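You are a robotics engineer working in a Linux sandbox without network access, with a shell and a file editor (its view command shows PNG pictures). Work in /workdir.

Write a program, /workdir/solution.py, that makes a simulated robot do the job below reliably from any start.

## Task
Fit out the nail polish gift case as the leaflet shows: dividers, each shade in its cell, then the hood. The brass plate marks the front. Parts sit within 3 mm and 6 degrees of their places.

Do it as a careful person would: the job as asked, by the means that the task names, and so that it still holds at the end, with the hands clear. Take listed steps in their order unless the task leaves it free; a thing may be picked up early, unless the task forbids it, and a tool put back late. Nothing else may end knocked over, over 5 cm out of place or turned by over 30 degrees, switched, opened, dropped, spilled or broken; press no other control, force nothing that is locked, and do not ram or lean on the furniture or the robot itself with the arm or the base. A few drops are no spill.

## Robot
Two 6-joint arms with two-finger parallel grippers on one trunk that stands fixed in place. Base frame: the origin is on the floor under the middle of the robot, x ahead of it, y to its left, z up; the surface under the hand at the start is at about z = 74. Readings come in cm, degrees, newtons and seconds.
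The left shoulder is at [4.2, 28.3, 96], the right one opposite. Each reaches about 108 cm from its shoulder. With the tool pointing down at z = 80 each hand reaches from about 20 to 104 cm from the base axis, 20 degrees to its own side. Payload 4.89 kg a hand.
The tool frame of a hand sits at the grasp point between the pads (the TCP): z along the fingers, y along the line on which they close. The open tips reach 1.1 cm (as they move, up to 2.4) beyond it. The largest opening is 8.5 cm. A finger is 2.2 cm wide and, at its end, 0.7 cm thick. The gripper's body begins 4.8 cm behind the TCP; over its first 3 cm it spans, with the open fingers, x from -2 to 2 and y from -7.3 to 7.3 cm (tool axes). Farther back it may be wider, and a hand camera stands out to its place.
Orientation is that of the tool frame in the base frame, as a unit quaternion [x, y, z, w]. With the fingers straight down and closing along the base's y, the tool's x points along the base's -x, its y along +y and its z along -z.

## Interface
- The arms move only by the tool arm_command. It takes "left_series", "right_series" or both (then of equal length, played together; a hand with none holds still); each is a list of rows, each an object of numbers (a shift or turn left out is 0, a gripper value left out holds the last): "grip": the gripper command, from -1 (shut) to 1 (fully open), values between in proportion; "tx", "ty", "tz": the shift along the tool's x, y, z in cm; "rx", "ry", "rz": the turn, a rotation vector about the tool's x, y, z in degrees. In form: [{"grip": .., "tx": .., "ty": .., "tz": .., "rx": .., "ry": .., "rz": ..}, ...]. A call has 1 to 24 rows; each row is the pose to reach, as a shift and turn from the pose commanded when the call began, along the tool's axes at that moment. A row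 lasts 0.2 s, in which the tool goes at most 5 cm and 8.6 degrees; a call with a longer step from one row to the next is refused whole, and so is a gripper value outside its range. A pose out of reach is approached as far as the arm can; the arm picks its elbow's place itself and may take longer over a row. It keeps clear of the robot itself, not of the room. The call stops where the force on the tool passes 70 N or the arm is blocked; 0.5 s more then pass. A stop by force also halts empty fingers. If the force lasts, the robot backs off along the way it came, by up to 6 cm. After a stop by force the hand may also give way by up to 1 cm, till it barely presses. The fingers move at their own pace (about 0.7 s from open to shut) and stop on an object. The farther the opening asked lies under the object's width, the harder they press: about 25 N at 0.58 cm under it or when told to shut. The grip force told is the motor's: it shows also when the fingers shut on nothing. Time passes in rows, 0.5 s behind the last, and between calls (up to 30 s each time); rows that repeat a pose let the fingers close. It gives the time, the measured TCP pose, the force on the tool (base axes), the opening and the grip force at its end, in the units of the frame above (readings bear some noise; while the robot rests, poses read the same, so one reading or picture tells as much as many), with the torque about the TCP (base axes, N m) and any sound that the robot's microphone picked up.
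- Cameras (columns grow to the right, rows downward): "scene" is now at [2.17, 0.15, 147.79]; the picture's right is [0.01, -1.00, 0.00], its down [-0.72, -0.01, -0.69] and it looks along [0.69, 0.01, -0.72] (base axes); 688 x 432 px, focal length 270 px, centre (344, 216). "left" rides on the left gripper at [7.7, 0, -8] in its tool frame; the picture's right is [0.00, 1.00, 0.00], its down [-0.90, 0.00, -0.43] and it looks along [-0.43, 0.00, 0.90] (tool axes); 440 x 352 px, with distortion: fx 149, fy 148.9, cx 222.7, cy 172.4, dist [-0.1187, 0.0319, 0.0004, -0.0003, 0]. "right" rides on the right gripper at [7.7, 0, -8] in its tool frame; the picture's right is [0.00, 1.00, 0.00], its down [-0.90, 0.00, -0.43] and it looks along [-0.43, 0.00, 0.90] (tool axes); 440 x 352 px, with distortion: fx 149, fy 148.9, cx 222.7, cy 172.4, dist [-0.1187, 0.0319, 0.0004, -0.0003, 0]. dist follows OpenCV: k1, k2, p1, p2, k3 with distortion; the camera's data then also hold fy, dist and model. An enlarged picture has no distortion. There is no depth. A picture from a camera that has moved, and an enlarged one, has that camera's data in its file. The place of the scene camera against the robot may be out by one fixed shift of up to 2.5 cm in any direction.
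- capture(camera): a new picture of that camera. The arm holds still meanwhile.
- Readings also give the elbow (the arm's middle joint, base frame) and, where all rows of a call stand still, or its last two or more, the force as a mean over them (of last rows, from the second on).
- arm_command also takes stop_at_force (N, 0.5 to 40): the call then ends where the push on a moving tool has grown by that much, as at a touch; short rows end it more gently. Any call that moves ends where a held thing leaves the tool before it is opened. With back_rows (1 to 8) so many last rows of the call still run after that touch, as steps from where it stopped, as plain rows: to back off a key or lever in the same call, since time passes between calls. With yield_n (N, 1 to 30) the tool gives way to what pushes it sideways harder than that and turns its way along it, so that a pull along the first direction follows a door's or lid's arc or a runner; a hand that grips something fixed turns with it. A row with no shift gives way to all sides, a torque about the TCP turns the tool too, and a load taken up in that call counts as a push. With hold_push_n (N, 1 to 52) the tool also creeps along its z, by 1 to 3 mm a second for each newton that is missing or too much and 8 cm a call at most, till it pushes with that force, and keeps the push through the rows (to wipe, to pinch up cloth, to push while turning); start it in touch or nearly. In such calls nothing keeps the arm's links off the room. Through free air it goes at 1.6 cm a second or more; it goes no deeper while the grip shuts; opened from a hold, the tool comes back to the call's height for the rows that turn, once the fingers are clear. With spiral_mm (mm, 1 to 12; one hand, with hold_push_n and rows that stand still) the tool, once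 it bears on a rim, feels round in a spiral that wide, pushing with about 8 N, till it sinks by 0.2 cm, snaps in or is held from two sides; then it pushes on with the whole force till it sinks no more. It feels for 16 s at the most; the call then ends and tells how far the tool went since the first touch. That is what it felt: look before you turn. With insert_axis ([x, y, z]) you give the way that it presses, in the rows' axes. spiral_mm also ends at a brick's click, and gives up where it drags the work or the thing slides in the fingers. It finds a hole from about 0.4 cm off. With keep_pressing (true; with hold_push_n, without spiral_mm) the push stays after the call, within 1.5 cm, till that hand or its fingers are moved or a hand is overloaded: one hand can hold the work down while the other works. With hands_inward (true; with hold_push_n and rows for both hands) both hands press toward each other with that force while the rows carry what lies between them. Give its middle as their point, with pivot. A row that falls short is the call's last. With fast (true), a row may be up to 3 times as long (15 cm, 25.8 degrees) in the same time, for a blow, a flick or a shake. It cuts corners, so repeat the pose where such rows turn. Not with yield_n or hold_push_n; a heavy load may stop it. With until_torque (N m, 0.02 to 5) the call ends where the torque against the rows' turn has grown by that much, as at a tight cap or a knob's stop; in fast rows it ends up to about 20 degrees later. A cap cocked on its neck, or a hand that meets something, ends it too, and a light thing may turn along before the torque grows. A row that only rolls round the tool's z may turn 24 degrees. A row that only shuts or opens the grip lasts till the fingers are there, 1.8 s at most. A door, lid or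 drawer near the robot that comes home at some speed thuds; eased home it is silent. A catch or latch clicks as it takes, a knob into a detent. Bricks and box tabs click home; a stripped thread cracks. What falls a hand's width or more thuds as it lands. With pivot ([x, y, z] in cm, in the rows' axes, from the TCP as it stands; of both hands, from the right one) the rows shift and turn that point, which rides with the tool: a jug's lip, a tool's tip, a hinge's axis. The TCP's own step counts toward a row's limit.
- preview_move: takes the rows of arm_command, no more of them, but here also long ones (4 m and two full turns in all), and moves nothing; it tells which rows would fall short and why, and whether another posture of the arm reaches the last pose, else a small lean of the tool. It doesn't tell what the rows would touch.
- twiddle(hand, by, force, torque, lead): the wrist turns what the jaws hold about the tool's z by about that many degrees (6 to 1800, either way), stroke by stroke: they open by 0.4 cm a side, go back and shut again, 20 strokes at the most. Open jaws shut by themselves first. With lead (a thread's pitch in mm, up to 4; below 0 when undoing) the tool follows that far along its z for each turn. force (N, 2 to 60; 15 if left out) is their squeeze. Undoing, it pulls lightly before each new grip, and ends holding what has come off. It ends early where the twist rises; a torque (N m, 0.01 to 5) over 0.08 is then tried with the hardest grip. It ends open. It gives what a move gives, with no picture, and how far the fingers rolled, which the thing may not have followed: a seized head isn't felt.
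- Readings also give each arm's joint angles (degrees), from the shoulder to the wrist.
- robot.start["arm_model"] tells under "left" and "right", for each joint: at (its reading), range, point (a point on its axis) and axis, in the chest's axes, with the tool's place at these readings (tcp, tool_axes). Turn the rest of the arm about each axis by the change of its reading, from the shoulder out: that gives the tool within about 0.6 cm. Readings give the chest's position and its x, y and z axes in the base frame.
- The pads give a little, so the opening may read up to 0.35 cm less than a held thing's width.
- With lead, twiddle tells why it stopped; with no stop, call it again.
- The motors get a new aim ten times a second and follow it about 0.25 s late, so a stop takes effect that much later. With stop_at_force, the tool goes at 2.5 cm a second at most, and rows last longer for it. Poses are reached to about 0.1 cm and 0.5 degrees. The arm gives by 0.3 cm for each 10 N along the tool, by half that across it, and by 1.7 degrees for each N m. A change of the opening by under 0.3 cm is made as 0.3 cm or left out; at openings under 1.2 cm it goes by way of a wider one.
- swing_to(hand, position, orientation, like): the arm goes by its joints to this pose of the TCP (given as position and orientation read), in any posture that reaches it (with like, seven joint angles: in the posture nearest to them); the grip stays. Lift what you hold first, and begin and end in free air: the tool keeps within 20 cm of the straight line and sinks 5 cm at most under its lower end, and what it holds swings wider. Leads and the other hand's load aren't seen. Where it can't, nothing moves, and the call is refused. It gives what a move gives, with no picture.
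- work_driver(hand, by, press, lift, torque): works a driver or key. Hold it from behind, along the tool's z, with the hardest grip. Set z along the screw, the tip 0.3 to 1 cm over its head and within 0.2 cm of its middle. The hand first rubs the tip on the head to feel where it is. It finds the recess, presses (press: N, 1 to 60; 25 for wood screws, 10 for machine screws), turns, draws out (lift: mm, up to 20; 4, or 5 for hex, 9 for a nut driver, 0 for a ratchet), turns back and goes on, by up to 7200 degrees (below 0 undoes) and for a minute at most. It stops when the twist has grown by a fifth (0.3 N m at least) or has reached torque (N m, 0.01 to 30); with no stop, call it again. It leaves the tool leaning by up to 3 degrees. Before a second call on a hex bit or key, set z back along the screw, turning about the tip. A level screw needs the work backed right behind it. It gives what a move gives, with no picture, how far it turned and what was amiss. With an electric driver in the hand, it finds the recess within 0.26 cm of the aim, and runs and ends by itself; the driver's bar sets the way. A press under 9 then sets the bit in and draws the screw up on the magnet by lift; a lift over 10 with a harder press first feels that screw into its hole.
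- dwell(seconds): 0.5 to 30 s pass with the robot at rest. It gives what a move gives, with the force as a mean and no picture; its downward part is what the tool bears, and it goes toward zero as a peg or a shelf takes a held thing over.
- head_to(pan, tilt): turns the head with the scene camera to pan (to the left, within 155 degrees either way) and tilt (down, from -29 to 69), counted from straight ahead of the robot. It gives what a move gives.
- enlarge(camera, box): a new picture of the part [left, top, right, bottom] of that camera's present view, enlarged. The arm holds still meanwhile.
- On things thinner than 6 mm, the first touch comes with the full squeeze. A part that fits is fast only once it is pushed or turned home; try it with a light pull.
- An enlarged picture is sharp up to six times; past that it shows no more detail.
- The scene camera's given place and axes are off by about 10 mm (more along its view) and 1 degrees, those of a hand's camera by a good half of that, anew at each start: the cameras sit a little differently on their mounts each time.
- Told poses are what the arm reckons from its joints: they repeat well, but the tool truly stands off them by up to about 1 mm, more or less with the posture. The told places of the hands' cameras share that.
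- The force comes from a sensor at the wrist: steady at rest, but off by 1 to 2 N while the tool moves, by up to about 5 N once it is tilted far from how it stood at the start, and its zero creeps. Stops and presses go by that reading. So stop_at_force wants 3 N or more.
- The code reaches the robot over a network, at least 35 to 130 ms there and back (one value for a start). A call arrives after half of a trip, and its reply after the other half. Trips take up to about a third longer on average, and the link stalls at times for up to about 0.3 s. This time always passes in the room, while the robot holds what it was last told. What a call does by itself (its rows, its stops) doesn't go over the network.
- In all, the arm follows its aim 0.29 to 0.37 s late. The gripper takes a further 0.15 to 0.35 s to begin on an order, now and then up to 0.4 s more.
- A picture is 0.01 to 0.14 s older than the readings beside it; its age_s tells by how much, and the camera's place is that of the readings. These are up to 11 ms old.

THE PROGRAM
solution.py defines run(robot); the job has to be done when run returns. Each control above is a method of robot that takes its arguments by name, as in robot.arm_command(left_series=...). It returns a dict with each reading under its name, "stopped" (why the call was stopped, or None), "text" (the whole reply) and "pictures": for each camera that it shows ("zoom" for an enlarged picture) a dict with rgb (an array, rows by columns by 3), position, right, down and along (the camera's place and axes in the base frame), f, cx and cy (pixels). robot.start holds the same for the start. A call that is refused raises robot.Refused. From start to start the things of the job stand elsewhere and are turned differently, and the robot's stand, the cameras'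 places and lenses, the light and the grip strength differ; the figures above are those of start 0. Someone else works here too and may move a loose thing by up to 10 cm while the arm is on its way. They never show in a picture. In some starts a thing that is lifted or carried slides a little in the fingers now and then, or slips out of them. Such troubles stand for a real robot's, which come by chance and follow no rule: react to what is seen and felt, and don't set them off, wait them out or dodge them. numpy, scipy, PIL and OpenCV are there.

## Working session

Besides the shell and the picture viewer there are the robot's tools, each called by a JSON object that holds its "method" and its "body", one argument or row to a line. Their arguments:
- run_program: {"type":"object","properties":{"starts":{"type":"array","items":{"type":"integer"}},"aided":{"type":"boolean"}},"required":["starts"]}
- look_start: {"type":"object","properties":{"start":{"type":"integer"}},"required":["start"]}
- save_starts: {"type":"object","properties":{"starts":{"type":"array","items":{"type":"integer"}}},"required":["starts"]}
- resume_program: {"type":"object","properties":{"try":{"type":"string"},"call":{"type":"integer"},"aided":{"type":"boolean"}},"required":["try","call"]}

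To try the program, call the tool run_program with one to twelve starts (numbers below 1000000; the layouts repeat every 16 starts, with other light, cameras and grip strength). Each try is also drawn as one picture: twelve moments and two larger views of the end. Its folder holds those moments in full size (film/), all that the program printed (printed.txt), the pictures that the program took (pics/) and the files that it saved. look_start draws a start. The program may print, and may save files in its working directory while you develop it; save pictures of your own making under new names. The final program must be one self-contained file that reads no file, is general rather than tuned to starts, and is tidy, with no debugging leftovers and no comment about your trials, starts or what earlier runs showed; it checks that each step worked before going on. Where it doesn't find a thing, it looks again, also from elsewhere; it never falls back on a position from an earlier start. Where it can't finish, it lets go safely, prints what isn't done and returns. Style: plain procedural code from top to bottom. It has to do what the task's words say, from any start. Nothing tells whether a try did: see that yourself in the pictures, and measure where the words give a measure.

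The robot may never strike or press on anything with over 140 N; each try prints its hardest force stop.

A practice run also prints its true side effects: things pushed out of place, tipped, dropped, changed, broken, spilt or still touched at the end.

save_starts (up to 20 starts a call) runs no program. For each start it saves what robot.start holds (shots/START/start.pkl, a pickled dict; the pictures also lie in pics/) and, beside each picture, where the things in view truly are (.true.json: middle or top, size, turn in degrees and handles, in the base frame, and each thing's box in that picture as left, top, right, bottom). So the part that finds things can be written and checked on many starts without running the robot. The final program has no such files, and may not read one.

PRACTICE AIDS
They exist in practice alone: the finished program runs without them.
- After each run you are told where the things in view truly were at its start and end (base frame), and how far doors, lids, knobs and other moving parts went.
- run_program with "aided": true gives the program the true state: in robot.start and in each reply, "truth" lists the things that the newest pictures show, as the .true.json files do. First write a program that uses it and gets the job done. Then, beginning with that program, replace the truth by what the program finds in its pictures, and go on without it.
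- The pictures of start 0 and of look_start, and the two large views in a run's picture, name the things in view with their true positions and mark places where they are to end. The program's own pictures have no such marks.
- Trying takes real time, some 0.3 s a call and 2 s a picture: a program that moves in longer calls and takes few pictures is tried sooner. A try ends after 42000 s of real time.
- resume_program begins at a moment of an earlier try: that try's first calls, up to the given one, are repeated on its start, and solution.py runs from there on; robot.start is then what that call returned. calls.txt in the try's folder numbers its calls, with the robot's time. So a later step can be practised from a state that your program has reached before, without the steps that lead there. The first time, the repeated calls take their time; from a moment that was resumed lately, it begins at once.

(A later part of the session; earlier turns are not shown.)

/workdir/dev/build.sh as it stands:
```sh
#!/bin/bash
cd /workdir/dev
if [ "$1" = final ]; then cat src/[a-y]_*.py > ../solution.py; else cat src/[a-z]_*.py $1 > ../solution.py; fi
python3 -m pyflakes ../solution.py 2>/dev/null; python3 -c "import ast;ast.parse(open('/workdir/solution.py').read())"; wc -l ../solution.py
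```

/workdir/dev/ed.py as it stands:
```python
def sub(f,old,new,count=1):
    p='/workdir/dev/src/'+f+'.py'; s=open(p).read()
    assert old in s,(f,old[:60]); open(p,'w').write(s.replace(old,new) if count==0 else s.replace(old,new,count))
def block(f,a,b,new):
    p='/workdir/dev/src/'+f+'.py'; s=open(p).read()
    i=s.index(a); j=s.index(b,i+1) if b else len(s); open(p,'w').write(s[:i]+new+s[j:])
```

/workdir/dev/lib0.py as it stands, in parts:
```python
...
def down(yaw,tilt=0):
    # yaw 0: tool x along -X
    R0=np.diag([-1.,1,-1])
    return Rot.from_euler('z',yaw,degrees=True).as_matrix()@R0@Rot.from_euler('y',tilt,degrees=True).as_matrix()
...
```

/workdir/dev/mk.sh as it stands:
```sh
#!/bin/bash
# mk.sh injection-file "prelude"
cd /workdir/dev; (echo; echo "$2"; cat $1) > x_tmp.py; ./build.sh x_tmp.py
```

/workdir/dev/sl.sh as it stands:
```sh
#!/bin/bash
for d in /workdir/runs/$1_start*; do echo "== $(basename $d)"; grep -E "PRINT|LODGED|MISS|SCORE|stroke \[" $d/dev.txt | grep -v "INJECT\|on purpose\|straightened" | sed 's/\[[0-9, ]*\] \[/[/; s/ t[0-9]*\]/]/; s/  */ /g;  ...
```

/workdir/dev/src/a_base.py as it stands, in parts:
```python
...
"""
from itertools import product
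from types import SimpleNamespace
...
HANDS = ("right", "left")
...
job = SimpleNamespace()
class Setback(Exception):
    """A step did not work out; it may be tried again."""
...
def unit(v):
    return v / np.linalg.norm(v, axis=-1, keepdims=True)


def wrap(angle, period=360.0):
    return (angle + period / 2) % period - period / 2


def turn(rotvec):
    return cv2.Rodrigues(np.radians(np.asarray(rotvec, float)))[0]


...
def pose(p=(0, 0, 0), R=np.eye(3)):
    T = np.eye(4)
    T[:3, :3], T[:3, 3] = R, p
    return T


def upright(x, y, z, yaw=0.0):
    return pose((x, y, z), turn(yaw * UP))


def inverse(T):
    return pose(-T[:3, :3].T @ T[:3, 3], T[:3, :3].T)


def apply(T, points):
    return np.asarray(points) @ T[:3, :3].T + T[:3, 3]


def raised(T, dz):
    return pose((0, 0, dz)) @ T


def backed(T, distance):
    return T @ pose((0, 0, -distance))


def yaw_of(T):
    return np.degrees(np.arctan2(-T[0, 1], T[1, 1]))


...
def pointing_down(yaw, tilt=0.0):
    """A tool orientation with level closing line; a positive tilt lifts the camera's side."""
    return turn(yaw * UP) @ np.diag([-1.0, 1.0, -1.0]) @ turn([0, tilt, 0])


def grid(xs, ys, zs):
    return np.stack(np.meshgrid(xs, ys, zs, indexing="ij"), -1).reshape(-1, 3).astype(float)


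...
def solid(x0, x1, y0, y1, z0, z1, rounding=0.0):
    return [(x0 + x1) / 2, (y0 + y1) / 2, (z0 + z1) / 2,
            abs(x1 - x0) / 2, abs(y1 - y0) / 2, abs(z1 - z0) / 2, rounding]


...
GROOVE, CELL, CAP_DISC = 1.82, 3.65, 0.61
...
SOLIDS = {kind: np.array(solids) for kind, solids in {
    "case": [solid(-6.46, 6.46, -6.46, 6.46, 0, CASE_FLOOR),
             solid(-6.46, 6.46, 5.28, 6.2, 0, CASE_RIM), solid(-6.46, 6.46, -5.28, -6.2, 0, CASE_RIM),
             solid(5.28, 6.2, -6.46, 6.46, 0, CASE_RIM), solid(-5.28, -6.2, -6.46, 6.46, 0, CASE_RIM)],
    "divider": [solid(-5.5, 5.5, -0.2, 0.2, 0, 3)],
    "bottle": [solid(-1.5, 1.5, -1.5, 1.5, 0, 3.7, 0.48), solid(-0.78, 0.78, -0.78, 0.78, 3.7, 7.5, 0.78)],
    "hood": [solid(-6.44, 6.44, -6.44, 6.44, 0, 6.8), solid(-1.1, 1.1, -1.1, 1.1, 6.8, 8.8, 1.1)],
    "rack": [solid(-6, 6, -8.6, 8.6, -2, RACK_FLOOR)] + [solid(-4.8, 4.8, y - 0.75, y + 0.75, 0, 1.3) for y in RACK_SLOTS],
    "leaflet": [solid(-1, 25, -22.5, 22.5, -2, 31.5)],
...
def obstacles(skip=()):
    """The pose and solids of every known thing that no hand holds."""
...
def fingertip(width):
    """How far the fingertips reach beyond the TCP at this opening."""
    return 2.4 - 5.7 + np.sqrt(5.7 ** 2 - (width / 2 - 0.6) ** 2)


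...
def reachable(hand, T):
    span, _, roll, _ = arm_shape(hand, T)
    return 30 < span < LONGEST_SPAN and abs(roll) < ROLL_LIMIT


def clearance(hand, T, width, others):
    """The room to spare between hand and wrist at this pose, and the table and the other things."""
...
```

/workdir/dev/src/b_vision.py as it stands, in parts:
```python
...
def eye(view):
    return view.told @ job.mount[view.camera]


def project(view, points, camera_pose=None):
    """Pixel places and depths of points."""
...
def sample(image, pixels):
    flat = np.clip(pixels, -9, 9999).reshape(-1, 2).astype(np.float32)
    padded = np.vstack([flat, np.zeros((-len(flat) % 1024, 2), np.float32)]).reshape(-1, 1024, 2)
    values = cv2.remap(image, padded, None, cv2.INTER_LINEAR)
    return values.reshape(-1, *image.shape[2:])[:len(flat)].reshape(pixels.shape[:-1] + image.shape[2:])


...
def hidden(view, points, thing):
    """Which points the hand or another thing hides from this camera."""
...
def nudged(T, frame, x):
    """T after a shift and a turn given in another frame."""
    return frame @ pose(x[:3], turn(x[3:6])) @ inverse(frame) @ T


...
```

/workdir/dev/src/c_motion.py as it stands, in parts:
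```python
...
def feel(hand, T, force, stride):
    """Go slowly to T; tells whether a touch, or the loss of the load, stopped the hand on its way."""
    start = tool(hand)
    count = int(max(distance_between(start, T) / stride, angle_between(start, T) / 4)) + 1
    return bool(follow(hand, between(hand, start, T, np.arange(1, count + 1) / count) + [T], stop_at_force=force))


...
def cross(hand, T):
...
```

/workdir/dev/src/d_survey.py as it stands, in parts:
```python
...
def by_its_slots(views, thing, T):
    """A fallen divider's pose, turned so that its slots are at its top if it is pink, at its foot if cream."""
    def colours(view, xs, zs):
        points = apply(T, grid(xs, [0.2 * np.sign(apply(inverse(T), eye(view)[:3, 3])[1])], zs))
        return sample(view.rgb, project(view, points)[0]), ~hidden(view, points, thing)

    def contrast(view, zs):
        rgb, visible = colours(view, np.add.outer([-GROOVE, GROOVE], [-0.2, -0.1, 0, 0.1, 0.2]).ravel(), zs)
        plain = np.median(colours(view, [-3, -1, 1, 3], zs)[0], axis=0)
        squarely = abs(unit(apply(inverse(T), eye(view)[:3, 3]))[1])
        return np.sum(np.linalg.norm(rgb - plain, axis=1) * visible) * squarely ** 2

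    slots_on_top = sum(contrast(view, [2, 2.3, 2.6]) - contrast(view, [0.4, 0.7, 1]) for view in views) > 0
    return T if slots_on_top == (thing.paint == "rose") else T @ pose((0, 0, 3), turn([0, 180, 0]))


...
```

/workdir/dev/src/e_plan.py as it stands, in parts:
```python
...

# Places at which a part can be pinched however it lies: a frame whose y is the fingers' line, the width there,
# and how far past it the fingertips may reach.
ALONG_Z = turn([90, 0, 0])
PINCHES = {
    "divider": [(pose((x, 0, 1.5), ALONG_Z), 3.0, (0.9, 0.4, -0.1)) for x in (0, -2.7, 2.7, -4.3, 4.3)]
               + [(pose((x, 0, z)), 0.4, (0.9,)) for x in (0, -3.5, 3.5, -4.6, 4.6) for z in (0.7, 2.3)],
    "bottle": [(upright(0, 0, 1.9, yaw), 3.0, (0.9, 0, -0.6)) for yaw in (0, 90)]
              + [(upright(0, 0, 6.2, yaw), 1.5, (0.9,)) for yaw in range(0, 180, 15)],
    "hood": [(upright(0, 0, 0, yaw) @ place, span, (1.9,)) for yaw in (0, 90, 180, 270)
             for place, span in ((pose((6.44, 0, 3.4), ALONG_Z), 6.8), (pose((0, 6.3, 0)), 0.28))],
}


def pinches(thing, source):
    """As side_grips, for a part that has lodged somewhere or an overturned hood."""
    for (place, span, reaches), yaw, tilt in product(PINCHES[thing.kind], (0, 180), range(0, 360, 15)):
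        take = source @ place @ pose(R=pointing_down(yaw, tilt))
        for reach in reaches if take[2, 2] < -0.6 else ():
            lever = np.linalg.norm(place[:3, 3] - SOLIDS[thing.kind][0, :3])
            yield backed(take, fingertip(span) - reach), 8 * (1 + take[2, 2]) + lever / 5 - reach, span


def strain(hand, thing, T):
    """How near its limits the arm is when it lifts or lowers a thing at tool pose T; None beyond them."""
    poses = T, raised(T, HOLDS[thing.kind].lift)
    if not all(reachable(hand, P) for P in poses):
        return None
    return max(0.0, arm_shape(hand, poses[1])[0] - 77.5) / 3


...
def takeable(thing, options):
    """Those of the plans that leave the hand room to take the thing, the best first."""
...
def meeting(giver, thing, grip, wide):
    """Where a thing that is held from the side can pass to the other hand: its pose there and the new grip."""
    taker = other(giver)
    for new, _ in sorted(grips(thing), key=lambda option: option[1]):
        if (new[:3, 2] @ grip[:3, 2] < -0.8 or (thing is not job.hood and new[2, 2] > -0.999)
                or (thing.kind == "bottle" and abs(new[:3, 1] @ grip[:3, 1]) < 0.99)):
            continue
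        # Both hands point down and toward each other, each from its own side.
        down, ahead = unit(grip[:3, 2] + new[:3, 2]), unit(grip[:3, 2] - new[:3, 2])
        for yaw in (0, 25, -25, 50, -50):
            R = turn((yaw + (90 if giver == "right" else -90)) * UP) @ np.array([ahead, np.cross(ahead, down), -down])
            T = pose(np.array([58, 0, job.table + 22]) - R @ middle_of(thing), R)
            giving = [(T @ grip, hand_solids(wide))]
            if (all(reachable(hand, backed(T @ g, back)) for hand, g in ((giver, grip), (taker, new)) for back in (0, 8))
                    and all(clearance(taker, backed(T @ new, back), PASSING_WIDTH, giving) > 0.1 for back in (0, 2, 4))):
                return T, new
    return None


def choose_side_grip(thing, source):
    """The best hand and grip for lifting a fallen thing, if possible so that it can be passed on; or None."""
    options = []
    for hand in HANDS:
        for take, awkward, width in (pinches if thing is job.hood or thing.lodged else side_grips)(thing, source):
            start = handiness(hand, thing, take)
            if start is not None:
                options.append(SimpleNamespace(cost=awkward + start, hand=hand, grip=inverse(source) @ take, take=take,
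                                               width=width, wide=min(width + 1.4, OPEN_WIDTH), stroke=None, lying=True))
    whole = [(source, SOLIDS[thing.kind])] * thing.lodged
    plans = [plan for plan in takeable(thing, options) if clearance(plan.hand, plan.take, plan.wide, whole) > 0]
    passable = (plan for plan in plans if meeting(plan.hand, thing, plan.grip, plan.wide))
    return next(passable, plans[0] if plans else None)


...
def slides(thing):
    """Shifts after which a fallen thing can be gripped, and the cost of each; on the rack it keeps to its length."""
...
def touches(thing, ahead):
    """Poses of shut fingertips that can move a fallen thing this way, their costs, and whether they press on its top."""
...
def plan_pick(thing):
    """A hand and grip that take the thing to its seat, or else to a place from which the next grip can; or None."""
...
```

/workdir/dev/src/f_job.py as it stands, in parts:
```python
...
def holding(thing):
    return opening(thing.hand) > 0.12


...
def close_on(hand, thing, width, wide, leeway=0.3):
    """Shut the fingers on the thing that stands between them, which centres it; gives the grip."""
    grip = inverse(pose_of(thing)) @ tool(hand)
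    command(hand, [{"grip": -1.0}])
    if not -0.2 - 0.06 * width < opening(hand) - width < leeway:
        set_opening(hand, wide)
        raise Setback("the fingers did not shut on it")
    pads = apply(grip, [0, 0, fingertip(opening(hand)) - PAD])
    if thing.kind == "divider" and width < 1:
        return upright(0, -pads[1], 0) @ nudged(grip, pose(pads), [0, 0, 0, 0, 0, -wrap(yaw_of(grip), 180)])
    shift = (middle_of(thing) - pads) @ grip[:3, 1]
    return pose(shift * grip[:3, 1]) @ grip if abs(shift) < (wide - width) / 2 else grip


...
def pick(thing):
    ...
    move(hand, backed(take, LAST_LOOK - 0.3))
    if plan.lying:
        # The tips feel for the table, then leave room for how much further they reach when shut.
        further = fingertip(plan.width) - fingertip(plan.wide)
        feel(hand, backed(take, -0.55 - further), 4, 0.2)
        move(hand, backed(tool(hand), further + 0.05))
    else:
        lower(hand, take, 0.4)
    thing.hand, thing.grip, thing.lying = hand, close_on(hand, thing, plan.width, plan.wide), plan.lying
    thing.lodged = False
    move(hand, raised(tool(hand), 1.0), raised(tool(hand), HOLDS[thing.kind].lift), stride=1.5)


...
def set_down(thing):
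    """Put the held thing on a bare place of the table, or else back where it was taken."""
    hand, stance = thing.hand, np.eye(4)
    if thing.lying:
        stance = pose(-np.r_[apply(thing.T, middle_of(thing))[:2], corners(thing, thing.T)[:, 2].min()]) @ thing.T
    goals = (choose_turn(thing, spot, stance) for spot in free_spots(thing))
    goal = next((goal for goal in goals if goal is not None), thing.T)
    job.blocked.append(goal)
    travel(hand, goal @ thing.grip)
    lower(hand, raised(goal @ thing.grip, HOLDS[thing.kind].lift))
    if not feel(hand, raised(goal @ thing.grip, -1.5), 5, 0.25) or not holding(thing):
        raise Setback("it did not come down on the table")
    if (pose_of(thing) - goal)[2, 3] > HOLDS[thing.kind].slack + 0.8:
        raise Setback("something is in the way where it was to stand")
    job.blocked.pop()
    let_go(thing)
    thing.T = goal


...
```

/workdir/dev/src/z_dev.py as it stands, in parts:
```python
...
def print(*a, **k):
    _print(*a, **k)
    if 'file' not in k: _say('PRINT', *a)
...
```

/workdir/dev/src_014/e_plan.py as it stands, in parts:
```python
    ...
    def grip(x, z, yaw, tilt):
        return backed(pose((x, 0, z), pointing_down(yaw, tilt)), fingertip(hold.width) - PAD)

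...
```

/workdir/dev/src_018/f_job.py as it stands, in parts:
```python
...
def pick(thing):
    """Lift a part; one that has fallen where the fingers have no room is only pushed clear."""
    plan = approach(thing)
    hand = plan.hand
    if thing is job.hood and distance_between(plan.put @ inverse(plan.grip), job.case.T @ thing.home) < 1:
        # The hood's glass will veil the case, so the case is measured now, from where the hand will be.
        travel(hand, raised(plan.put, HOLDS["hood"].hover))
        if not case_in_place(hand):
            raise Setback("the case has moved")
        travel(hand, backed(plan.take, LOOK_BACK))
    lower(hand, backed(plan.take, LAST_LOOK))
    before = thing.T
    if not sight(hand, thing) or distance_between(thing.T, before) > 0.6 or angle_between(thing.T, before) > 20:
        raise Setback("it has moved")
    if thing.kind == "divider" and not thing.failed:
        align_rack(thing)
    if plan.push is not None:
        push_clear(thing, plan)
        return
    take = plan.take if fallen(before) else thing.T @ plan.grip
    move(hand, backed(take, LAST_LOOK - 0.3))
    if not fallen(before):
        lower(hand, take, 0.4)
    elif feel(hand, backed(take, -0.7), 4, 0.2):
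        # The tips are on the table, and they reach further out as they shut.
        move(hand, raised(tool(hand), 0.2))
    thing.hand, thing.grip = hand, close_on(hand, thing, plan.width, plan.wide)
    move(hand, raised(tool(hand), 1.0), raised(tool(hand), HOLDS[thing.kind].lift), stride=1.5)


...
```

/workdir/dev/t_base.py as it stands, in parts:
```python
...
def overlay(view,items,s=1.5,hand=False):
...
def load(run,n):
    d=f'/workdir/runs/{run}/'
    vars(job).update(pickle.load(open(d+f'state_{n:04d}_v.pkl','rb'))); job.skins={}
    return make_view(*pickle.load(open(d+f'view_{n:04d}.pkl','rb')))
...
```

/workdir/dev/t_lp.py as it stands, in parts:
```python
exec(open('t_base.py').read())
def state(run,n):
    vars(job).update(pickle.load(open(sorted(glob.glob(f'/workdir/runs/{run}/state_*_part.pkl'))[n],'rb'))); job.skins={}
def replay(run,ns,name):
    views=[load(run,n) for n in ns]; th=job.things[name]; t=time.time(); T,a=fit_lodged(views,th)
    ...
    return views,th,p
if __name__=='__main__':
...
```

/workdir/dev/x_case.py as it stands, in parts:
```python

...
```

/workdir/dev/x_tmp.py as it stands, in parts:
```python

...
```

```bash
cd /workdir/dev; cat ed.py; cat > e.py <<'E'
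from ed import *
block('d_survey','    def colours(view, xs, zs):','    return T if slots_on_top','''    def notches(view, zs):
        camera = apply(inverse(T), eye(view)[:3, 3])
        xs = np.add.outer([-GROOVE, GROOVE], np.linspace(-0.4, 0.4, 9)).ravel()
        rows = [apply(T, grid(xs + aside, [0.2 * np.sign(camera[1])], zs)) for aside in (0, -0.45, 0.45)]
        slot, *sides = (sample(view.rgb, project(view, points)[0]) for points in rows)
        contrast = np.linalg.norm(sides - slot, axis=2).min(0)
        return np.sum(contrast * ~hidden(view, rows[0], thing)) * unit(camera)[1] ** 2

    slots_on_top = sum(notches(view, [2, 2.3, 2.6]) - notches(view, [0.4, 0.7, 1]) for view in views) > 0
''')
block('e_plan','# Places at which a part can be pinched','def strain(','''# Places at which a part can be pinched however it lies: a frame whose y is the fingers' line, the width there,
# how far past it the fingertips may reach, and how far askew the fingers may be.
ALONG_Z = turn([90, 0, 0])
PINCHES = {
    "divider": [(pose((x, 0, 1.5), ALONG_Z), 3.0, (0.9, 0.4, -0.1), 0) for x in (0, -2.7, 2.7, -4.3, 4.3)]
               + [(pose((x, 0, 1.5), ALONG_Z), 3.0, (0.9,), 14) for x in (0, -2.7, 2.7, -4.3, 4.3)]
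               + [(pose((x, 0, z)), 0.4, (0.9, 0.3), 28) for x in (0, -3.3, 3.3, -4.7, 4.7) for z in (0.7, 2.3)],
    "bottle": [(upright(0, 0, 1.9, yaw), 3.0, (0.9, 0, -0.6), 0) for yaw in (0, 90)]
              + [(upright(0, 0, 6.2, yaw), 1.5, (0.9, 0.3), 14) for yaw in range(0, 180, 15)],
    "hood": [(upright(0, 0, 0, yaw) @ place, span, (1.9,), 0) for yaw in (0, 90, 180, 270)
             for place, span in ((pose((6.44, 0, 3.4), ALONG_Z), 6.8), (pose((0, 6.3, 0)), 0.28))],
}


def pinches(thing, source):
    """As side_grips, for a part that has lodged somewhere or an overturned hood."""
    for (place, span, reaches, askew), yaw, tilt in product(PINCHES[thing.kind], (0, 180), range(0, 360, 15)):
        lever = np.linalg.norm(place[:3, 3] - SOLIDS[thing.kind][0, :3])
        for skew in range(-askew, askew + 1, 14):
            take = source @ place @ pose(R=pointing_down(yaw, tilt) @ turn([skew, 0, 0]))
            awkward = 8 * (1 + take[2, 2]) + lever / 5 + abs(skew) / 7
            for reach in reaches if take[2, 2] < -0.6 else ():
                yield backed(take, fingertip(span) - reach), awkward - 2 * reach, span


''')
sub('e_plan','''    plans = [plan for plan in takeable(thing, options) if clearance(plan.hand, plan.take, plan.wide, whole) > 0]
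''','''    free = (plan for plan in takeable(thing, options) if clearance(plan.hand, plan.take, plan.wide, whole) > 0)
    plans = list(islice(free, 60))
''')
sub('a_base','import product','import islice, product')
sub('f_job','''        return upright(0, -pads[1], 0) @ nudged(grip, pose(pads), [0, 0, 0, 0, 0, -wrap(yaw_of(grip), 180)])
''','''        swing = np.degrees(np.cross(grip[:3, 1], [0, np.sign(grip[1, 1]), 0]))
        return upright(0, -pads[1], 0) @ nudged(grip, pose(pads), [0, 0, 0, *swing])
''')
E
python3 e.py; cat > t.py <<'E'
exec(open('t_lp.py').read().split("if __name__")[0])
last=None
for run,ns,name,T in pickle.load(open('lodged.pkl','rb')):
    if last==(run,name) and run[:3]!='035': continue
    last=(run,name)
    views=[load(run,n) for n in ns]; th=job.things[name]; th.T=by_its_slots(views,th,T); th.lodged=True; th.failed=[]
    t=time.time(); p=plan_pick(th)
    print(run,ns[0],name,round(time.time()-t,1),p and (p.hand,p.take[:3,2],p.width,p.stroke, p.stroke is None and (apply(p.grip,[0,0,fingertip(p.width)]),p.grip[:3,1], bool(meeting(p.hand,th,p.grip,p.wide)))))
E
OMP_NUM_THREADS=1 python3 t.py
```

```text
def sub(f,old,new,count=1):
    p='/workdir/dev/src/'+f+'.py'; s=open(p).read()
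    assert old in s,(f,old[:60]); open(p,'w').write(s.replace(old,new) if count==0 else s.replace(old,new,count))
def block(f,a,b,new):
    p='/workdir/dev/src/'+f+'.py'; s=open(p).read()
    i=s.index(a); j=s.index(b,i+1) if b else len(s); open(p,'w').write(s[:i]+new+s[j:])
033_start62 65 back pink divider 1.0 ('right', array([ 0.  , -0.01, -1.  ]), 3.0, None, (array([-0.23, -0.87,  1.5 ]), array([-0., -0., -1.]), True))
033_start62 143 front pink divider 1.4 ('right', array([-0.  , -0.01, -1.  ]), 3.0, None, (array([-4.3, -0.1,  1.5]), array([ 0., -0.,  1.]), True))
034_start62 63 back pink divider 1.0 ('right', array([ 0.  , -0.01, -1.  ]), 3.0, None, (array([ 0.23, -0.87,  1.5 ]), array([-0.,  0., -1.]), True))
034_start62 143 front pink divider 18.6 ('right', array([ 0.,  0., -1.]), 0, array([ 1.94, -0.39,  0.31]), False)
034_start66 65 back pink divider 1.4 ('right', array([ 0.03,  0.05, -1.  ]), 3.0, None, (array([2.7, 0.1, 1.5]), array([-0.,  0.,  1.]), True))
034_start66 117 front pink divider 0.9 ('right', array([-0.02,  0.05, -1.  ]), 3.0, None, (array([0.23, 0.87, 1.5 ]), array([-0.,  0.,  1.]), True))
034_start66 172 back pink divider 2.6 None
035_start62 63 back pink divider 1.1 ('right', array([-0.04,  0.01, -1.  ]), 3.0, None, (array([-0.23, -0.87,  1.5 ]), array([-0.,  0.,  1.]), True))
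035_start62 130 front pink divider 3.4 ('right', array([-0.22, -0.27, -0.94]), 0.4, None, (array([3.22, 0.07, 2.02]), array([-0.06, -0.97, -0.23]), True))
035_start62 143 front pink divider 2.6 ('right', array([-0.23, -0.23, -0.95]), 0.4, None, (array([3.07, 0.22, 1.46]), array([-0.06, -0.97, -0.23]), True))
035_start62 153 front pink divider 2.6 ('right', array([-0.23, -0.23, -0.95]), 0.4, None, (array([-3.07, -0.22,  1.46]), array([ 0.06,  0.97, -0.23]), True))
035_start62 163 front pink divider 2.8 ('right', array([-0.23, -0.22, -0.95]), 0.4, None, (array([3.07, 0.22, 1.46]), array([-0.06, -0.97, -0.23]), True))
035_start62 173 front pink divider 4.2 ('right', array([-0.47, -0.21, -0.86]), 0.4, None, (array([ 0.15, -0.07,  2.05]), array([ 0.12,  0.97, -0.21]), True))
035_start62 186 front pink divider 5.0 ('right', array([-0.25, -0.02, -0.97]), 0.4, None, (array([3.09, 0.42, 1.53]), array([-0.12, -0.88, -0.45]), True))
035_start62 196 front pink divider 2.5 ('right', array([-0.2 , -0.46, -0.87]), 0.4, None, (array([-3.22,  0.  ,  2.01]), array([0., 1., 0.]), True))
035_start66 65 back pink divider 0.9 ('right', array([ 0.01, -0.03, -1.  ]), 3.0, None, (array([ 0.23, -0.87,  1.5 ]), array([-0.,  0.,  1.]), True))
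035_start66 146 front pink divider 1.0 ('right', array([ 0.13,  0.01, -0.99]), 3.0, None, (array([-3.85, -0.78,  1.5 ]), array([-0.,  0.,  1.]), True))
035_start66 194 front pink divider 1.4 ('right', array([ 0.06,  0.01, -1.  ]), 3.0, None, (array([-2.7,  0.1,  1.5]), array([-0., -0., -1.]), True))
035_start66 265 left cream divider 2.0 ('right', array([-0.33,  0.07, -0.94]), 0.4, None, (array([4.3 , 0.42, 1.61]), array([-0.23, -0.88, -0.41]), True))
035_start66 278 left cream divider 2.3 ('right', array([-0.31,  0.36, -0.88]), 0.4, None, (array([4.51, 0.14, 2.11]), array([-0.33, -0.88, -0.33]), True))
035_start66 287 left cream divider 2.0 ('right', array([-0.31,  0.3 , -0.9 ]), 0.4, None, (array([4.51, 0.14, 2.11]), array([0.33, 0.88, 0.33]), True))
035_start66 297 left cream divider 2.0 ('right', array([-0.3 ,  0.32, -0.9 ]), 0.4, None, (array([4.51, 0.14, 2.11]), array([-0.33, -0.88, -0.33]), True))
035_start66 307 left cream divider 2.0 ('right', array([-0.34,  0.36, -0.87]), 0.4, None, (array([4.51, 0.14, 2.11]), array([-0.33, -0.88, -0.33]), True))
035_start66 320 left cream divider 2.0 ('right', array([-0.33,  0.3 , -0.9 ]), 0.4, None, (array([4.51, 0.14, 2.11]), array([0.33, 0.88, 0.33]), True))
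035_start66 331 left cream divider 2.0 ('right', array([-0.31,  0.33, -0.89]), 0.4, None, (array([4.51, 0.14, 2.11]), array([-0.33, -0.88, -0.33]), True))
```

```bash
cd /workdir/dev; cat > e.py <<'E'
from ed import *
sub('a_base','''    "rack": [solid(-6, 6''','''    "shell": [solid(-6.44, 6.44, -6.44, 6.44, 6.5, 6.8), solid(-1.1, 1.1, -1.1, 1.1, 6.8, 8.8, 1.1),
              solid(-6.44, 6.44, 6.16, 6.44, 0, 6.8), solid(-6.44, 6.44, -6.16, -6.44, 0, 6.8),
              solid(6.16, 6.44, -6.44, 6.44, 0, 6.8), solid(-6.16, -6.44, -6.44, 6.44, 0, 6.8)],
    "rack": [solid(-6, 6''')
sub('e_plan','''    whole = [(source, SOLIDS[thing.kind])] * thing.lodged
''','''    whole = [(source, SOLIDS["shell"])] if thing is job.hood else [(source, SOLIDS[thing.kind])] * thing.lodged
''')
sub('e_plan','''        if (new[:3, 2] @ grip[:3, 2] < -0.8 or (''','''        if (abs(new[:3, 2] @ grip[:3, 2]) > 0.8 or (''')
sub('f_job','''    thing.hand, thing.grip, thing.lying = hand, close_on(hand, thing, plan.width, plan.wide), plan.lying
    thing.lodged = False
''','''    thing.hand, thing.grip = hand, close_on(hand, thing, plan.width, plan.wide)
    thing.lying, thing.lodged = bool(plan.lying and thing.grip[2, 2] > -0.8), False
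''')
E
python3 e.py; cat > t.py <<'E'
exec(open('t_lp.py').read().split("if __name__")[0])
for run,ns,name,T in pickle.load(open('lodged.pkl','rb')):
    if (run,ns[0]) not in (('034_start66',172),('034_start62',143)): continue
    views=[load(run,n) for n in ns]; th=job.things[name]; th.T=by_its_slots(views,th,T); th.lodged=True; th.failed=[]
    print(inverse(job.case.T)@th.T)
    cv2.imwrite('a.png' if ns[0]==172 else 'b.png',np.hstack([cv2.resize(overlay(v,[(th,th.T)],1),(400,320)) for v in views]))
cv2.imwrite('a.png',np.vstack([cv2.imread('a.png'),cv2.imread('b.png')]))
E
OMP_NUM_THREADS=1 python3 t.py
```

```text
[[-0.97 -0.22 -0.09  0.36]
 [-0.09 -0.02  1.   -2.61]
 [-0.22  0.98 -0.    2.13]
 [ 0.    0.    0.    1.  ]]
[[ 0.77 -0.05 -0.63  0.93]
 [ 0.63 -0.04  0.77 -0.78]
 [-0.07 -1.    0.    1.36]
 [ 0.    0.    0.    1.  ]]
```

View /workdir/dev/a.png

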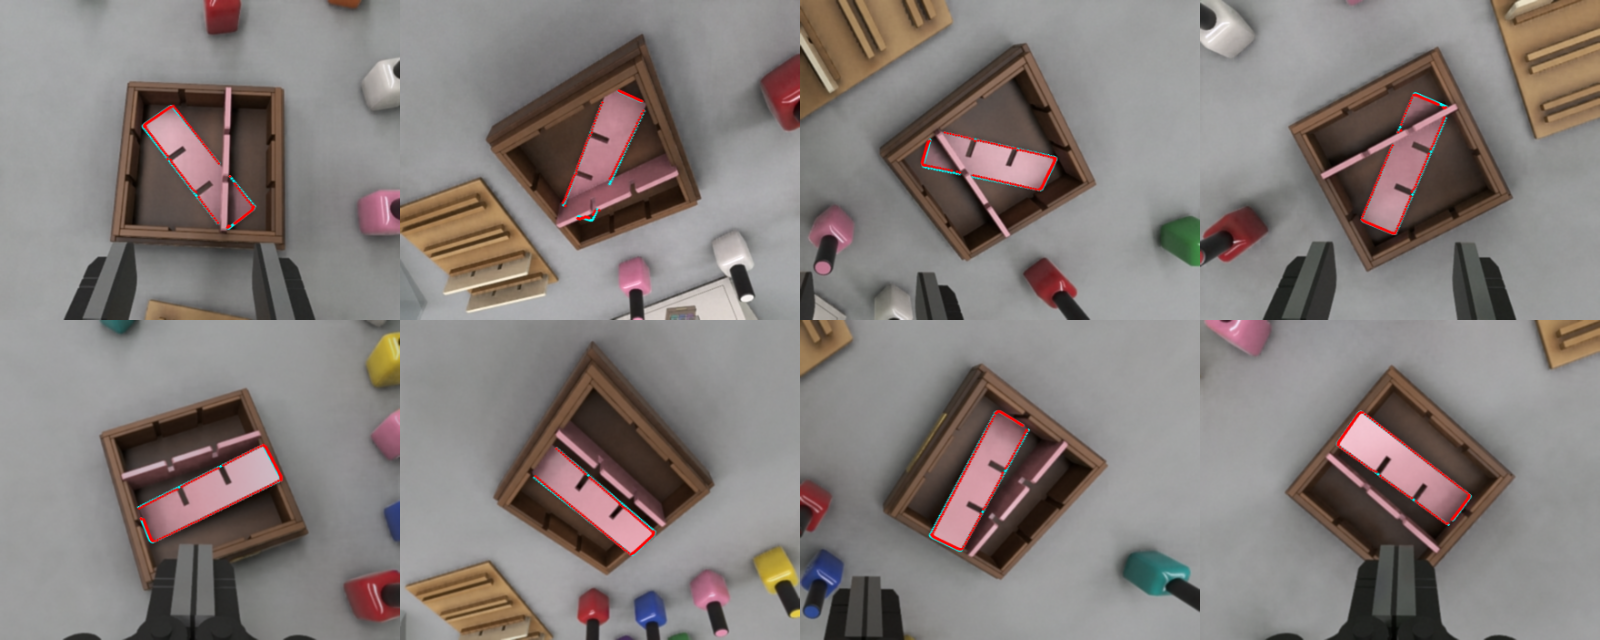

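```bash
cd /workdir/dev; ./mk.sh x_case.py "SEED=0; TIMES=1; WANT=lambda t: True; STOP=('bottle',)"
```

```text
2152 ../solution.py
```

{"method": "run_program", "body": {
  "starts": [62,66,73],
  "aided": true
}}

```text
start 62: the program ran to its end; ended at 769 s after 338 calls; force stops 0; side effects: none; picture: runs/036_start62/film.png
truly, at the start (base frame, cm): gift case middle [64.2, -6.3, 75.6], turned 29.0 degrees; pink divider middle [70.5, -27.0, 76.1], turned -90.0 degrees; pink divider middle [74.5, -27.0, 76.1], turned -90.0 degrees; cream divider middle [78.5, -27.0, 76.1], turned -90.0 degrees; cream divider middle [82.5, -27.0, 76.1], turned -90.0 degrees; red polish bottle middle [78.3, -12.4, 77.7], turned -153.0 degrees; orange polish bottle middle [69.8, 26.2, 77.7], turned -105.0 degrees; yellow polish bottle middle [78.8, 7.8, 77.7], turned -71.0 degrees; pink polish bottle middle [79.8, 1.0, 77.7], turned 41.0 degrees; white polish bottle middle [77.6, 14.5, 77.7], turned -27.0 degrees; green polish bottle middle [91.0, -3.7, 77.7], turned -76.0 degrees; purple polish bottle middle [89.1, -11.5, 77.7], turned 21.0 degrees; blue polish bottle middle [81.1, -6.0, 77.7], turned -69.0 degrees; teal polish bottle middle [53.4, 9.4, 77.7], turned 156.0 degrees; clear hood middle [72.4, -46.1, 78.4], turned -136.0 degrees
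truly, at the end (base frame, cm): gift case middle [64.2, -6.3, 75.6], turned 29.0 degrees; pink divider middle [63.3, -4.7, 76.1], turned -151.0 degrees; pink divider middle [65.1, -7.9, 76.1], turned -151.0 degrees; cream divider middle [65.8, -5.4, 76.1], turned -61.0 degrees; cream divider middle [62.6, -7.1, 76.1], turned 119.0 degrees; red polish bottle middle [78.3, -12.4, 77.7], turned -153.0 degrees; orange polish bottle middle [69.8, 26.2, 77.7], turned -105.0 degrees; yellow polish bottle middle [78.8, 7.8, 77.7], turned -71.0 degrees; pink polish bottle middle [79.8, 1.0, 77.7], turned 41.0 degrees; white polish bottle middle [77.6, 14.5, 77.7], turned -27.0 degrees; green polish bottle middle [91.0, -3.7, 77.7], turned -76.0 degrees; purple polish bottle middle [89.1, -11.5, 77.7], turned 21.0 degrees; blue polish bottle middle [81.1, -6.0, 77.7], turned -69.0 degrees; teal polish bottle middle [53.4, 9.4, 77.7], turned 156.0 degrees; clear hood middle [70.9, -53.0, 78.4], turned -136.0 degrees
back pink divider: dropped on purpose
front pink divider: dropped on purpose
left cream divider: dropped on purpose
right cream divider: dropped on purpose
Not done: yellow polish, orange polish, red polish, green polish, white polish, pink polish, teal polish, blue polish, purple polish, hood

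start 66: the program ran to its end; ended at 365 s after 174 calls; force stops 0; side effects: none; picture: runs/036_start66/film.png
truly, at the start (base frame, cm): gift case middle [75.7, -0.2, 75.6], turned 98.0 degrees; pink divider middle [75.5, -17.0, 76.1], turned -90.0 degrees; pink divider middle [79.5, -17.0, 76.1], turned -90.0 degrees; cream divider middle [83.5, -17.0, 76.1], turned -90.0 degrees; cream divider middle [87.5, -17.0, 76.1], turned -90.0 degrees; red polish bottle middle [74.8, 14.2, 77.7], turned 18.0 degrees; orange polish bottle middle [85.9, 19.1, 77.7], turned -4.0 degrees; yellow polish bottle middle [68.5, -21.3, 77.7], turned -100.0 degrees; pink polish bottle middle [90.3, -1.5, 77.7], turned 100.0 degrees; white polish bottle middle [89.9, 9.3, 77.7], turned -70.0 degrees; green polish bottle middle [61.9, 16.1, 77.7], turned -7.0 degrees; purple polish bottle middle [67.5, 32.3, 77.7], turned 11.0 degrees; blue polish bottle middle [76.7, 32.0, 77.7], turned -177.0 degrees; teal polish bottle middle [94.5, 25.2, 77.7], turned 84.0 degrees; clear hood middle [79.4, -33.7, 78.4], turned 156.0 degrees
truly, at the end (base frame, cm): gift case middle [75.7, -0.1, 75.6], turned 98.0 degrees; pink divider middle [83.3, -8.7, 74.2], turned -179.0 degrees; pink divider middle [77.5, 0.1, 76.1], turned 98.0 degrees; cream divider middle [83.5, -17.0, 76.1], turned -90.0 degrees; cream divider middle [87.5, -17.0, 76.1], turned -90.0 degrees; red polish bottle middle [74.8, 14.2, 77.7], turned 18.0 degrees; orange polish bottle middle [85.9, 19.1, 77.7], turned -4.0 degrees; yellow polish bottle middle [68.5, -21.3, 77.7], turned -100.0 degrees; pink polish bottle middle [90.3, -1.5, 77.7], turned 100.0 degrees; white polish bottle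 middle [89.9, 9.3, 77.7], turned -70.0 degrees; green polish bottle middle [61.9, 16.1, 77.7], turned -7.0 degrees; purple polish bottle middle [67.5, 32.3, 77.7], turned 11.0 degrees; blue polish bottle middle [76.7, 32.0, 77.7], turned -177.0 degrees; teal polish bottle middle [94.5, 25.2, 77.7], turned 84.0 degrees; clear hood middle [79.4, -33.7, 78.4], turned 156.0 degrees
back pink divider: dropped on purpose
back pink divider: no hand can take it from where it is
back pink divider: no hand can take it from where it is
back pink divider: no hand can take it from where it is
front pink divider: dropped on purpose
back pink divider: no hand can take it from where it is
back pink divider: no hand can take it from where it is
back pink divider: no hand can take it from where it is
back pink divider: no hand can take it from where it is
back pink divider: no hand can take it from where it is
back pink divider: no hand can take it from where it is
back pink divider: no hand can take it from where it is
back pink divider: no hand can take it from where it is
Not done: back pink divider, left cream divider, right cream divider, yellow polish, orange polish, red polish, green polish, white polish, pink polish, teal polish, blue polish, purple polish, hood

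start 73: the program ran to its end; ended at 403 s after 178 calls; force stops 0; side effects: polish divider pink1 is still touched; picture: runs/036_start73/film.png
truly, at the start (base frame, cm): gift case middle [52.8, -28.2, 75.6], turned 100.0 degrees; pink divider middle [65.5, -32.0, 76.1], turned -90.0 degrees; pink divider middle [69.5, -32.0, 76.1], turned -90.0 degrees; cream divider middle [73.5, -32.0, 76.1], turned -90.0 degrees; cream divider middle [77.5, -32.0, 76.1], turned -90.0 degrees; red polish bottle middle [62.2, 9.8, 77.7], turned -103.0 degrees; orange polish bottle middle [75.1, 16.7, 77.7], turned -178.0 degrees; yellow polish bottle middle [68.1, 18.6, 77.7], turned 126.0 degrees; pink polish bottle middle [57.2, -8.0, 77.7], turned -20.0 degrees; white polish bottle middle [85.8, 1.9, 77.7], turned 75.0 degrees; green polish bottle middle [84.9, -30.2, 77.7], turned 37.0 degrees; purple polish bottle middle [71.5, -3.1, 77.7], turned 68.0 degrees; blue polish bottle middle [75.7, -11.5, 77.7], turned 43.0 degrees; teal polish bottle middle [64.3, -6.7, 77.7], turned -110.0 degrees; clear hood middle [78.2, -51.0, 78.4], turned -98.0 degrees
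truly, at the end (base frame, cm): gift case middle [52.6, -28.2, 75.6], turned 100.0 degrees; pink divider middle [50.9, -28.5, 76.1], turned -80.0 degrees; pink divider middle [40.0, -52.6, 99.3], turned 140.0 degrees; cream divider middle [73.5, -32.0, 76.1], turned -90.0 degrees; cream divider middle [77.5, -32.0, 76.1], turned -90.0 degrees; red polish bottle middle [62.2, 9.8, 77.7], turned -103.0 degrees; orange polish bottle middle [75.1, 16.7, 77.7], turned -178.0 degrees; yellow polish bottle middle [68.1, 18.6, 77.7], turned 126.0 degrees; pink polish bottle middle [57.2, -8.0, 77.7], turned -20.0 degrees; white polish bottle middle [85.8, 1.9, 77.7], turned 75.0 degrees; green polish bottle middle [84.9, -30.2, 77.7], turned 37.0 degrees; purple polish bottle middle [71.5, -3.1, 77.7], turned 68.0 degrees; blue polish bottle middle [75.7, -11.5, 77.7], turned 43.0 degrees; teal polish bottle middle [64.3, -6.7, 77.7], turned -110.0 degrees; clear hood middle [78.2, -51.0, 78.4], turned -98.0 degrees
back pink divider: dropped on purpose
front pink divider: dropped on purpose
front pink divider: it did not come down on the table
front pink divider: it did not come down on the table
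front pink divider: it did not come down on the table
front pink divider: it did not come down on the table
front pink divider: it did not come down on the table
front pink divider: it did not come down on the table
front pink divider: it did not come down on the table
Not done: front pink divider, left cream divider, right cream divider, yellow polish, orange polish, red polish, green polish, white polish, pink polish, teal polish, blue polish, purple polish, hood
```

```bash
cd /workdir/dev; ./sl.sh 036 30; grep -n "INJECT front" -A48 ../runs/036_start73/dev.txt | grep -v "refine\|scan" | cut -c1-200
```

```text
== 036_start62
[70] LODGED back pink divider [29.46 28.52 19.78 26.6 ] [ 58.08 -13.99 76.28] err 0.15 tilt 90 91
[157] LODGED front pink divider [20.82 15.73 25.73 5.13] [60.38 -3.46 78.59] err 0.18 tilt 179 0
[215] LODGED left cream divider [15.73 0. 0.75 0. ] [49.07 6.05 74.12] err 0.25 tilt 85 90
[289] LODGED right cream divider [11.4 27.68 19.4 29.32] [61.26 -6.21 77.94] err 0.19 tilt 88 90
[337] PRINT Not done: yellow polish, orange polish, red polish, green polish, white polish, pink polish, teal polish, blue polish,
[337] SCORE (47.23, 15, 'hood') (30.23, 44, 'orange polish') []
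== 036_start66
[69] LODGED back pink divider [18.77 21.78 28.3 21.5 ] [83.4 -8.69 74.25] err 0.11 tilt 90 90
[71] PRINT back pink divider: no hand can take it from where it is
[77] PRINT back pink divider: no hand can take it from where it is
[79] PRINT back pink divider: no hand can take it from where it is
[101] LODGED front pink divider [24.58 0. 20.85 0. ] [62.1 3.96 74.93] err 0.86 tilt 94 90
[150] PRINT back pink divider: no hand can take it from where it is
[152] PRINT back pink divider: no hand can take it from where it is
[158] PRINT back pink divider: no hand can take it from where it is
[160] PRINT back pink divider: no hand can take it from where it is
[162] PRINT back pink divider: no hand can take it from where it is
[164] PRINT back pink divider: no hand can take it from where it is
[170] PRINT back pink divider: no hand can take it from where it is
[172] PRINT back pink divider: no hand can take it from where it is
[173] PRINT Not done: back pink divider, left cream divider, right cream divider, yellow polish, orange polish, red polish, green 
[173] SCORE (37.59, 3, 'purple polish') (33.87, 32, 'hood') []
== 036_start73
[70] LODGED back pink divider [10.56 18.56 16.65 6.8 ] [ 53.99 -30.02 77.44] err 0.06 tilt 16 15
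[137] LODGED front pink divider [33.55 29.01 31.48 31.74] [ 54.69 -26.93 76.31] err 0.13 tilt 90 93
[150] PRINT front pink divider: it did not come down on the table
[154] PRINT front pink divider: it did not come down on the table
[158] PRINT front pink divider: it did not come down on the table
[162] PRINT front pink divider: it did not come down on the table
[167] PRINT front pink divider: it did not come down on the table
[171] PRINT front pink divider: it did not come down on the table
[175] PRINT front pink divider: it did not come down on the table
[177] PRINT Not done: front pink divider, left cream divider, right cream divider, yellow polish, orange polish, red polish, green
[177] SCORE (52.48, 8, 'orange polish') (25.28, 33, 'blue polish') []
194:[126 t249] PRINT INJECT front pink divider
195-[129 t254] PRINT front pink divider: dropped on purpose
196-[129 t254] BEGIN front pink divider None
197-[131 t258]    TRUE moved pink divider [ 54.7 -27.   76.2] -66.0 93 from [ 50.9 -28.6  76.1]
198-[137 t270] LODGED front pink divider [131, 133, 135, 137] [33.55 29.01 31.48 31.74] [ 54.69 -26.93  76.31] err 0.13 tilt 90 93
199-[137 t270]   plan front pink divider right [ 54.3  -26.09  78.71] yaw 113.95 tilt 44.18 cost 3.65 w 3.0 stroke None
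200-[139 t279]   plan front pink divider right [ 54.3  -26.09  78.71] yaw 113.95 tilt 44.18 cost 3.0 w 3.0 stroke None
201-[142 t285]    STOP arm_command stopped in row 20 (right hand): the force on the tool changed by as much as was asked; the commanded [[-1.0, 1.4, -1.0]]
202-[142 t290]   touch 0.27 [-1.0, 1.4, -1.0] [ 54.13 -25.84  78.38] yaw 113.92 tilt 44.06
203-[144 t292]   closed 2.99 35.7 [-0.9, 1.1, -1.4]
204-[145 t294] BEGIN front pink divider right
205-[145 t294] PASSED front pink divider [ 56.   -26.37  80.66] yaw 22.50 tilt 89.63 [[-1.4, 1.2, -2.5], [-0.5, -0.4, 0.1]]
206-[150 t312] PRINT front pink divider: it did not come down on the table
207-[150 t312] BEGIN front pink divider right
208-[150 t312] PASSED front pink divider [51.57  3.43 74.15] yaw -157.74 tilt 89.63 [[-1.4, -1.8, 2.9], [-0.8, -0.3, 0.2]]
209-[154 t325] PRINT front pink divider: it did not come down on the table
210-[154 t325] BEGIN front pink divider right
211-[154 t325] PASSED front pink divider [48.65  9.38 74.14] yaw -158.07 tilt 89.50 [[-1.9, -1.2, 2.9], [-0.5, -0.3, 0.4]]
212-[158 t338] PRINT front pink divider: it did not come down on the table
213-[162 t351] PRINT front pink divider: it did not come down on the table
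214-[167 t369] PRINT front pink divider: it did not come down on the table
215-[171 t382] PRINT front pink divider: it did not come down on the table
216-[175 t395] PRINT front pink divider: it did not come down on the table
217-[177 t403] PRINT Not done: front pink divider, left cream divider, right cream divider, yellow polish, orange polish, red polish, green polish, white polish, pink polish, teal polish, blue polish,
218-[177 t403] SCORE (52.48, 8, 'orange polish') (25.28, 33, 'blue polish') []
```

View /workdir/runs/036_start66/film.png

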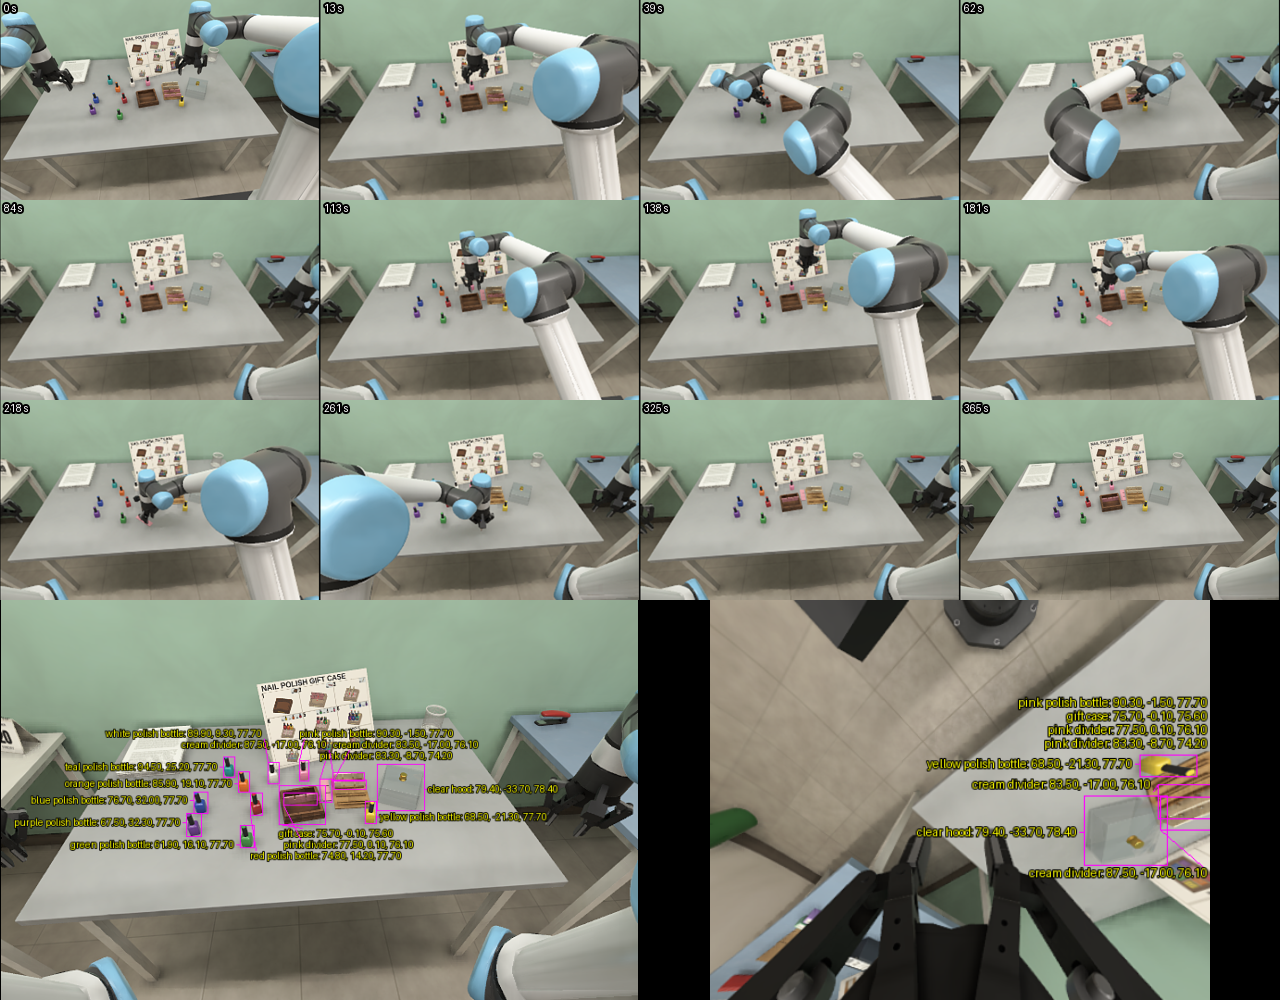

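```bash
cd /workdir/dev; cat > e.py <<'E'
from ed import *
sub('f_job','''    if not feel(hand, raised(goal @ thing.grip, -1.5), 5, 0.25) or not holding(thing):
        raise Setback("it did not come down on the table")
''','''    # A part that hangs askew swings level in the fingers as it comes down.
    feel(hand, raised(goal @ thing.grip, -1.5 - 4 * thing.lying), 5, 0.25)
    if not holding(thing):
        raise Setback("it has slipped out of the fingers")
''')
E
python3 e.py; cat > t.py <<'E'
exec(open('t_lp.py').read().split("if __name__")[0])
state('036_start66',2); th=job.things['back pink divider']; th.failed=[]
print(th.T,th.lodged,job.rack.T,job.case.T[:3,3],job.leaflet.T[:3,3])
S=list(slides(th)); print(S)
oth=obstacles(skip=[th])
for s,e in S:
    for tip,aw,press in touches(th,unit(s)):
        take=backed(tip,fingertip(0)); print(round(yaw_of(take)),[ (reachable(h,take),reachable(h,pose(s)@take)) for h in HANDS],[round(clearance('right',pose(k*s)@take,0,oth),2) for k in (0,.25,.5,.75,1)])
    break
E
OMP_NUM_THREADS=1 python3 t.py
```

```text
None False [[ -0.    -1.     0.    81.44]
 [  1.    -0.     0.   -16.97]
 [ -0.     0.     1.    74.01]
 [  0.     0.     0.     1.  ]] [75.68 -0.13 73.99] [101.33 -11.5   74.3 ]Traceback (most recent call last):
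  File "/workdir/dev/t.py", line 4, in <module>
    S=list(slides(th)); print(S)
  File "sol", line 1539, in slides
  File "sol", line 1534, in on_rack
  File "sol", line 55, in apply
TypeError: 'NoneType' object is not subscriptable
```

```bash
cd /workdir/dev; sed -i "s/state('036_start66',2)/state('036_start66',3)/" t.py; OMP_NUM_THREADS=1 python3 t.py; ls ../runs/036_start66/o_007*
```

```text
[[-1.   -0.    0.02 83.2 ]
 [-0.02 -0.   -1.   -7.19]
 [ 0.   -1.    0.   74.19]
 [ 0.    0.    0.    1.  ]] False [[ -0.    -1.     0.    81.44]
 [  1.    -0.     0.   -16.97]
 [ -0.     0.     1.    74.01]
 [  0.     0.     0.     1.  ]] [75.68 -0.13 73.99] [101.33 -11.5   74.3 ]
[]
../runs/036_start66/o_0071_divider.jpg
../runs/036_start66/o_0077_divider.jpg
../runs/036_start66/o_0079_divider.jpg
```

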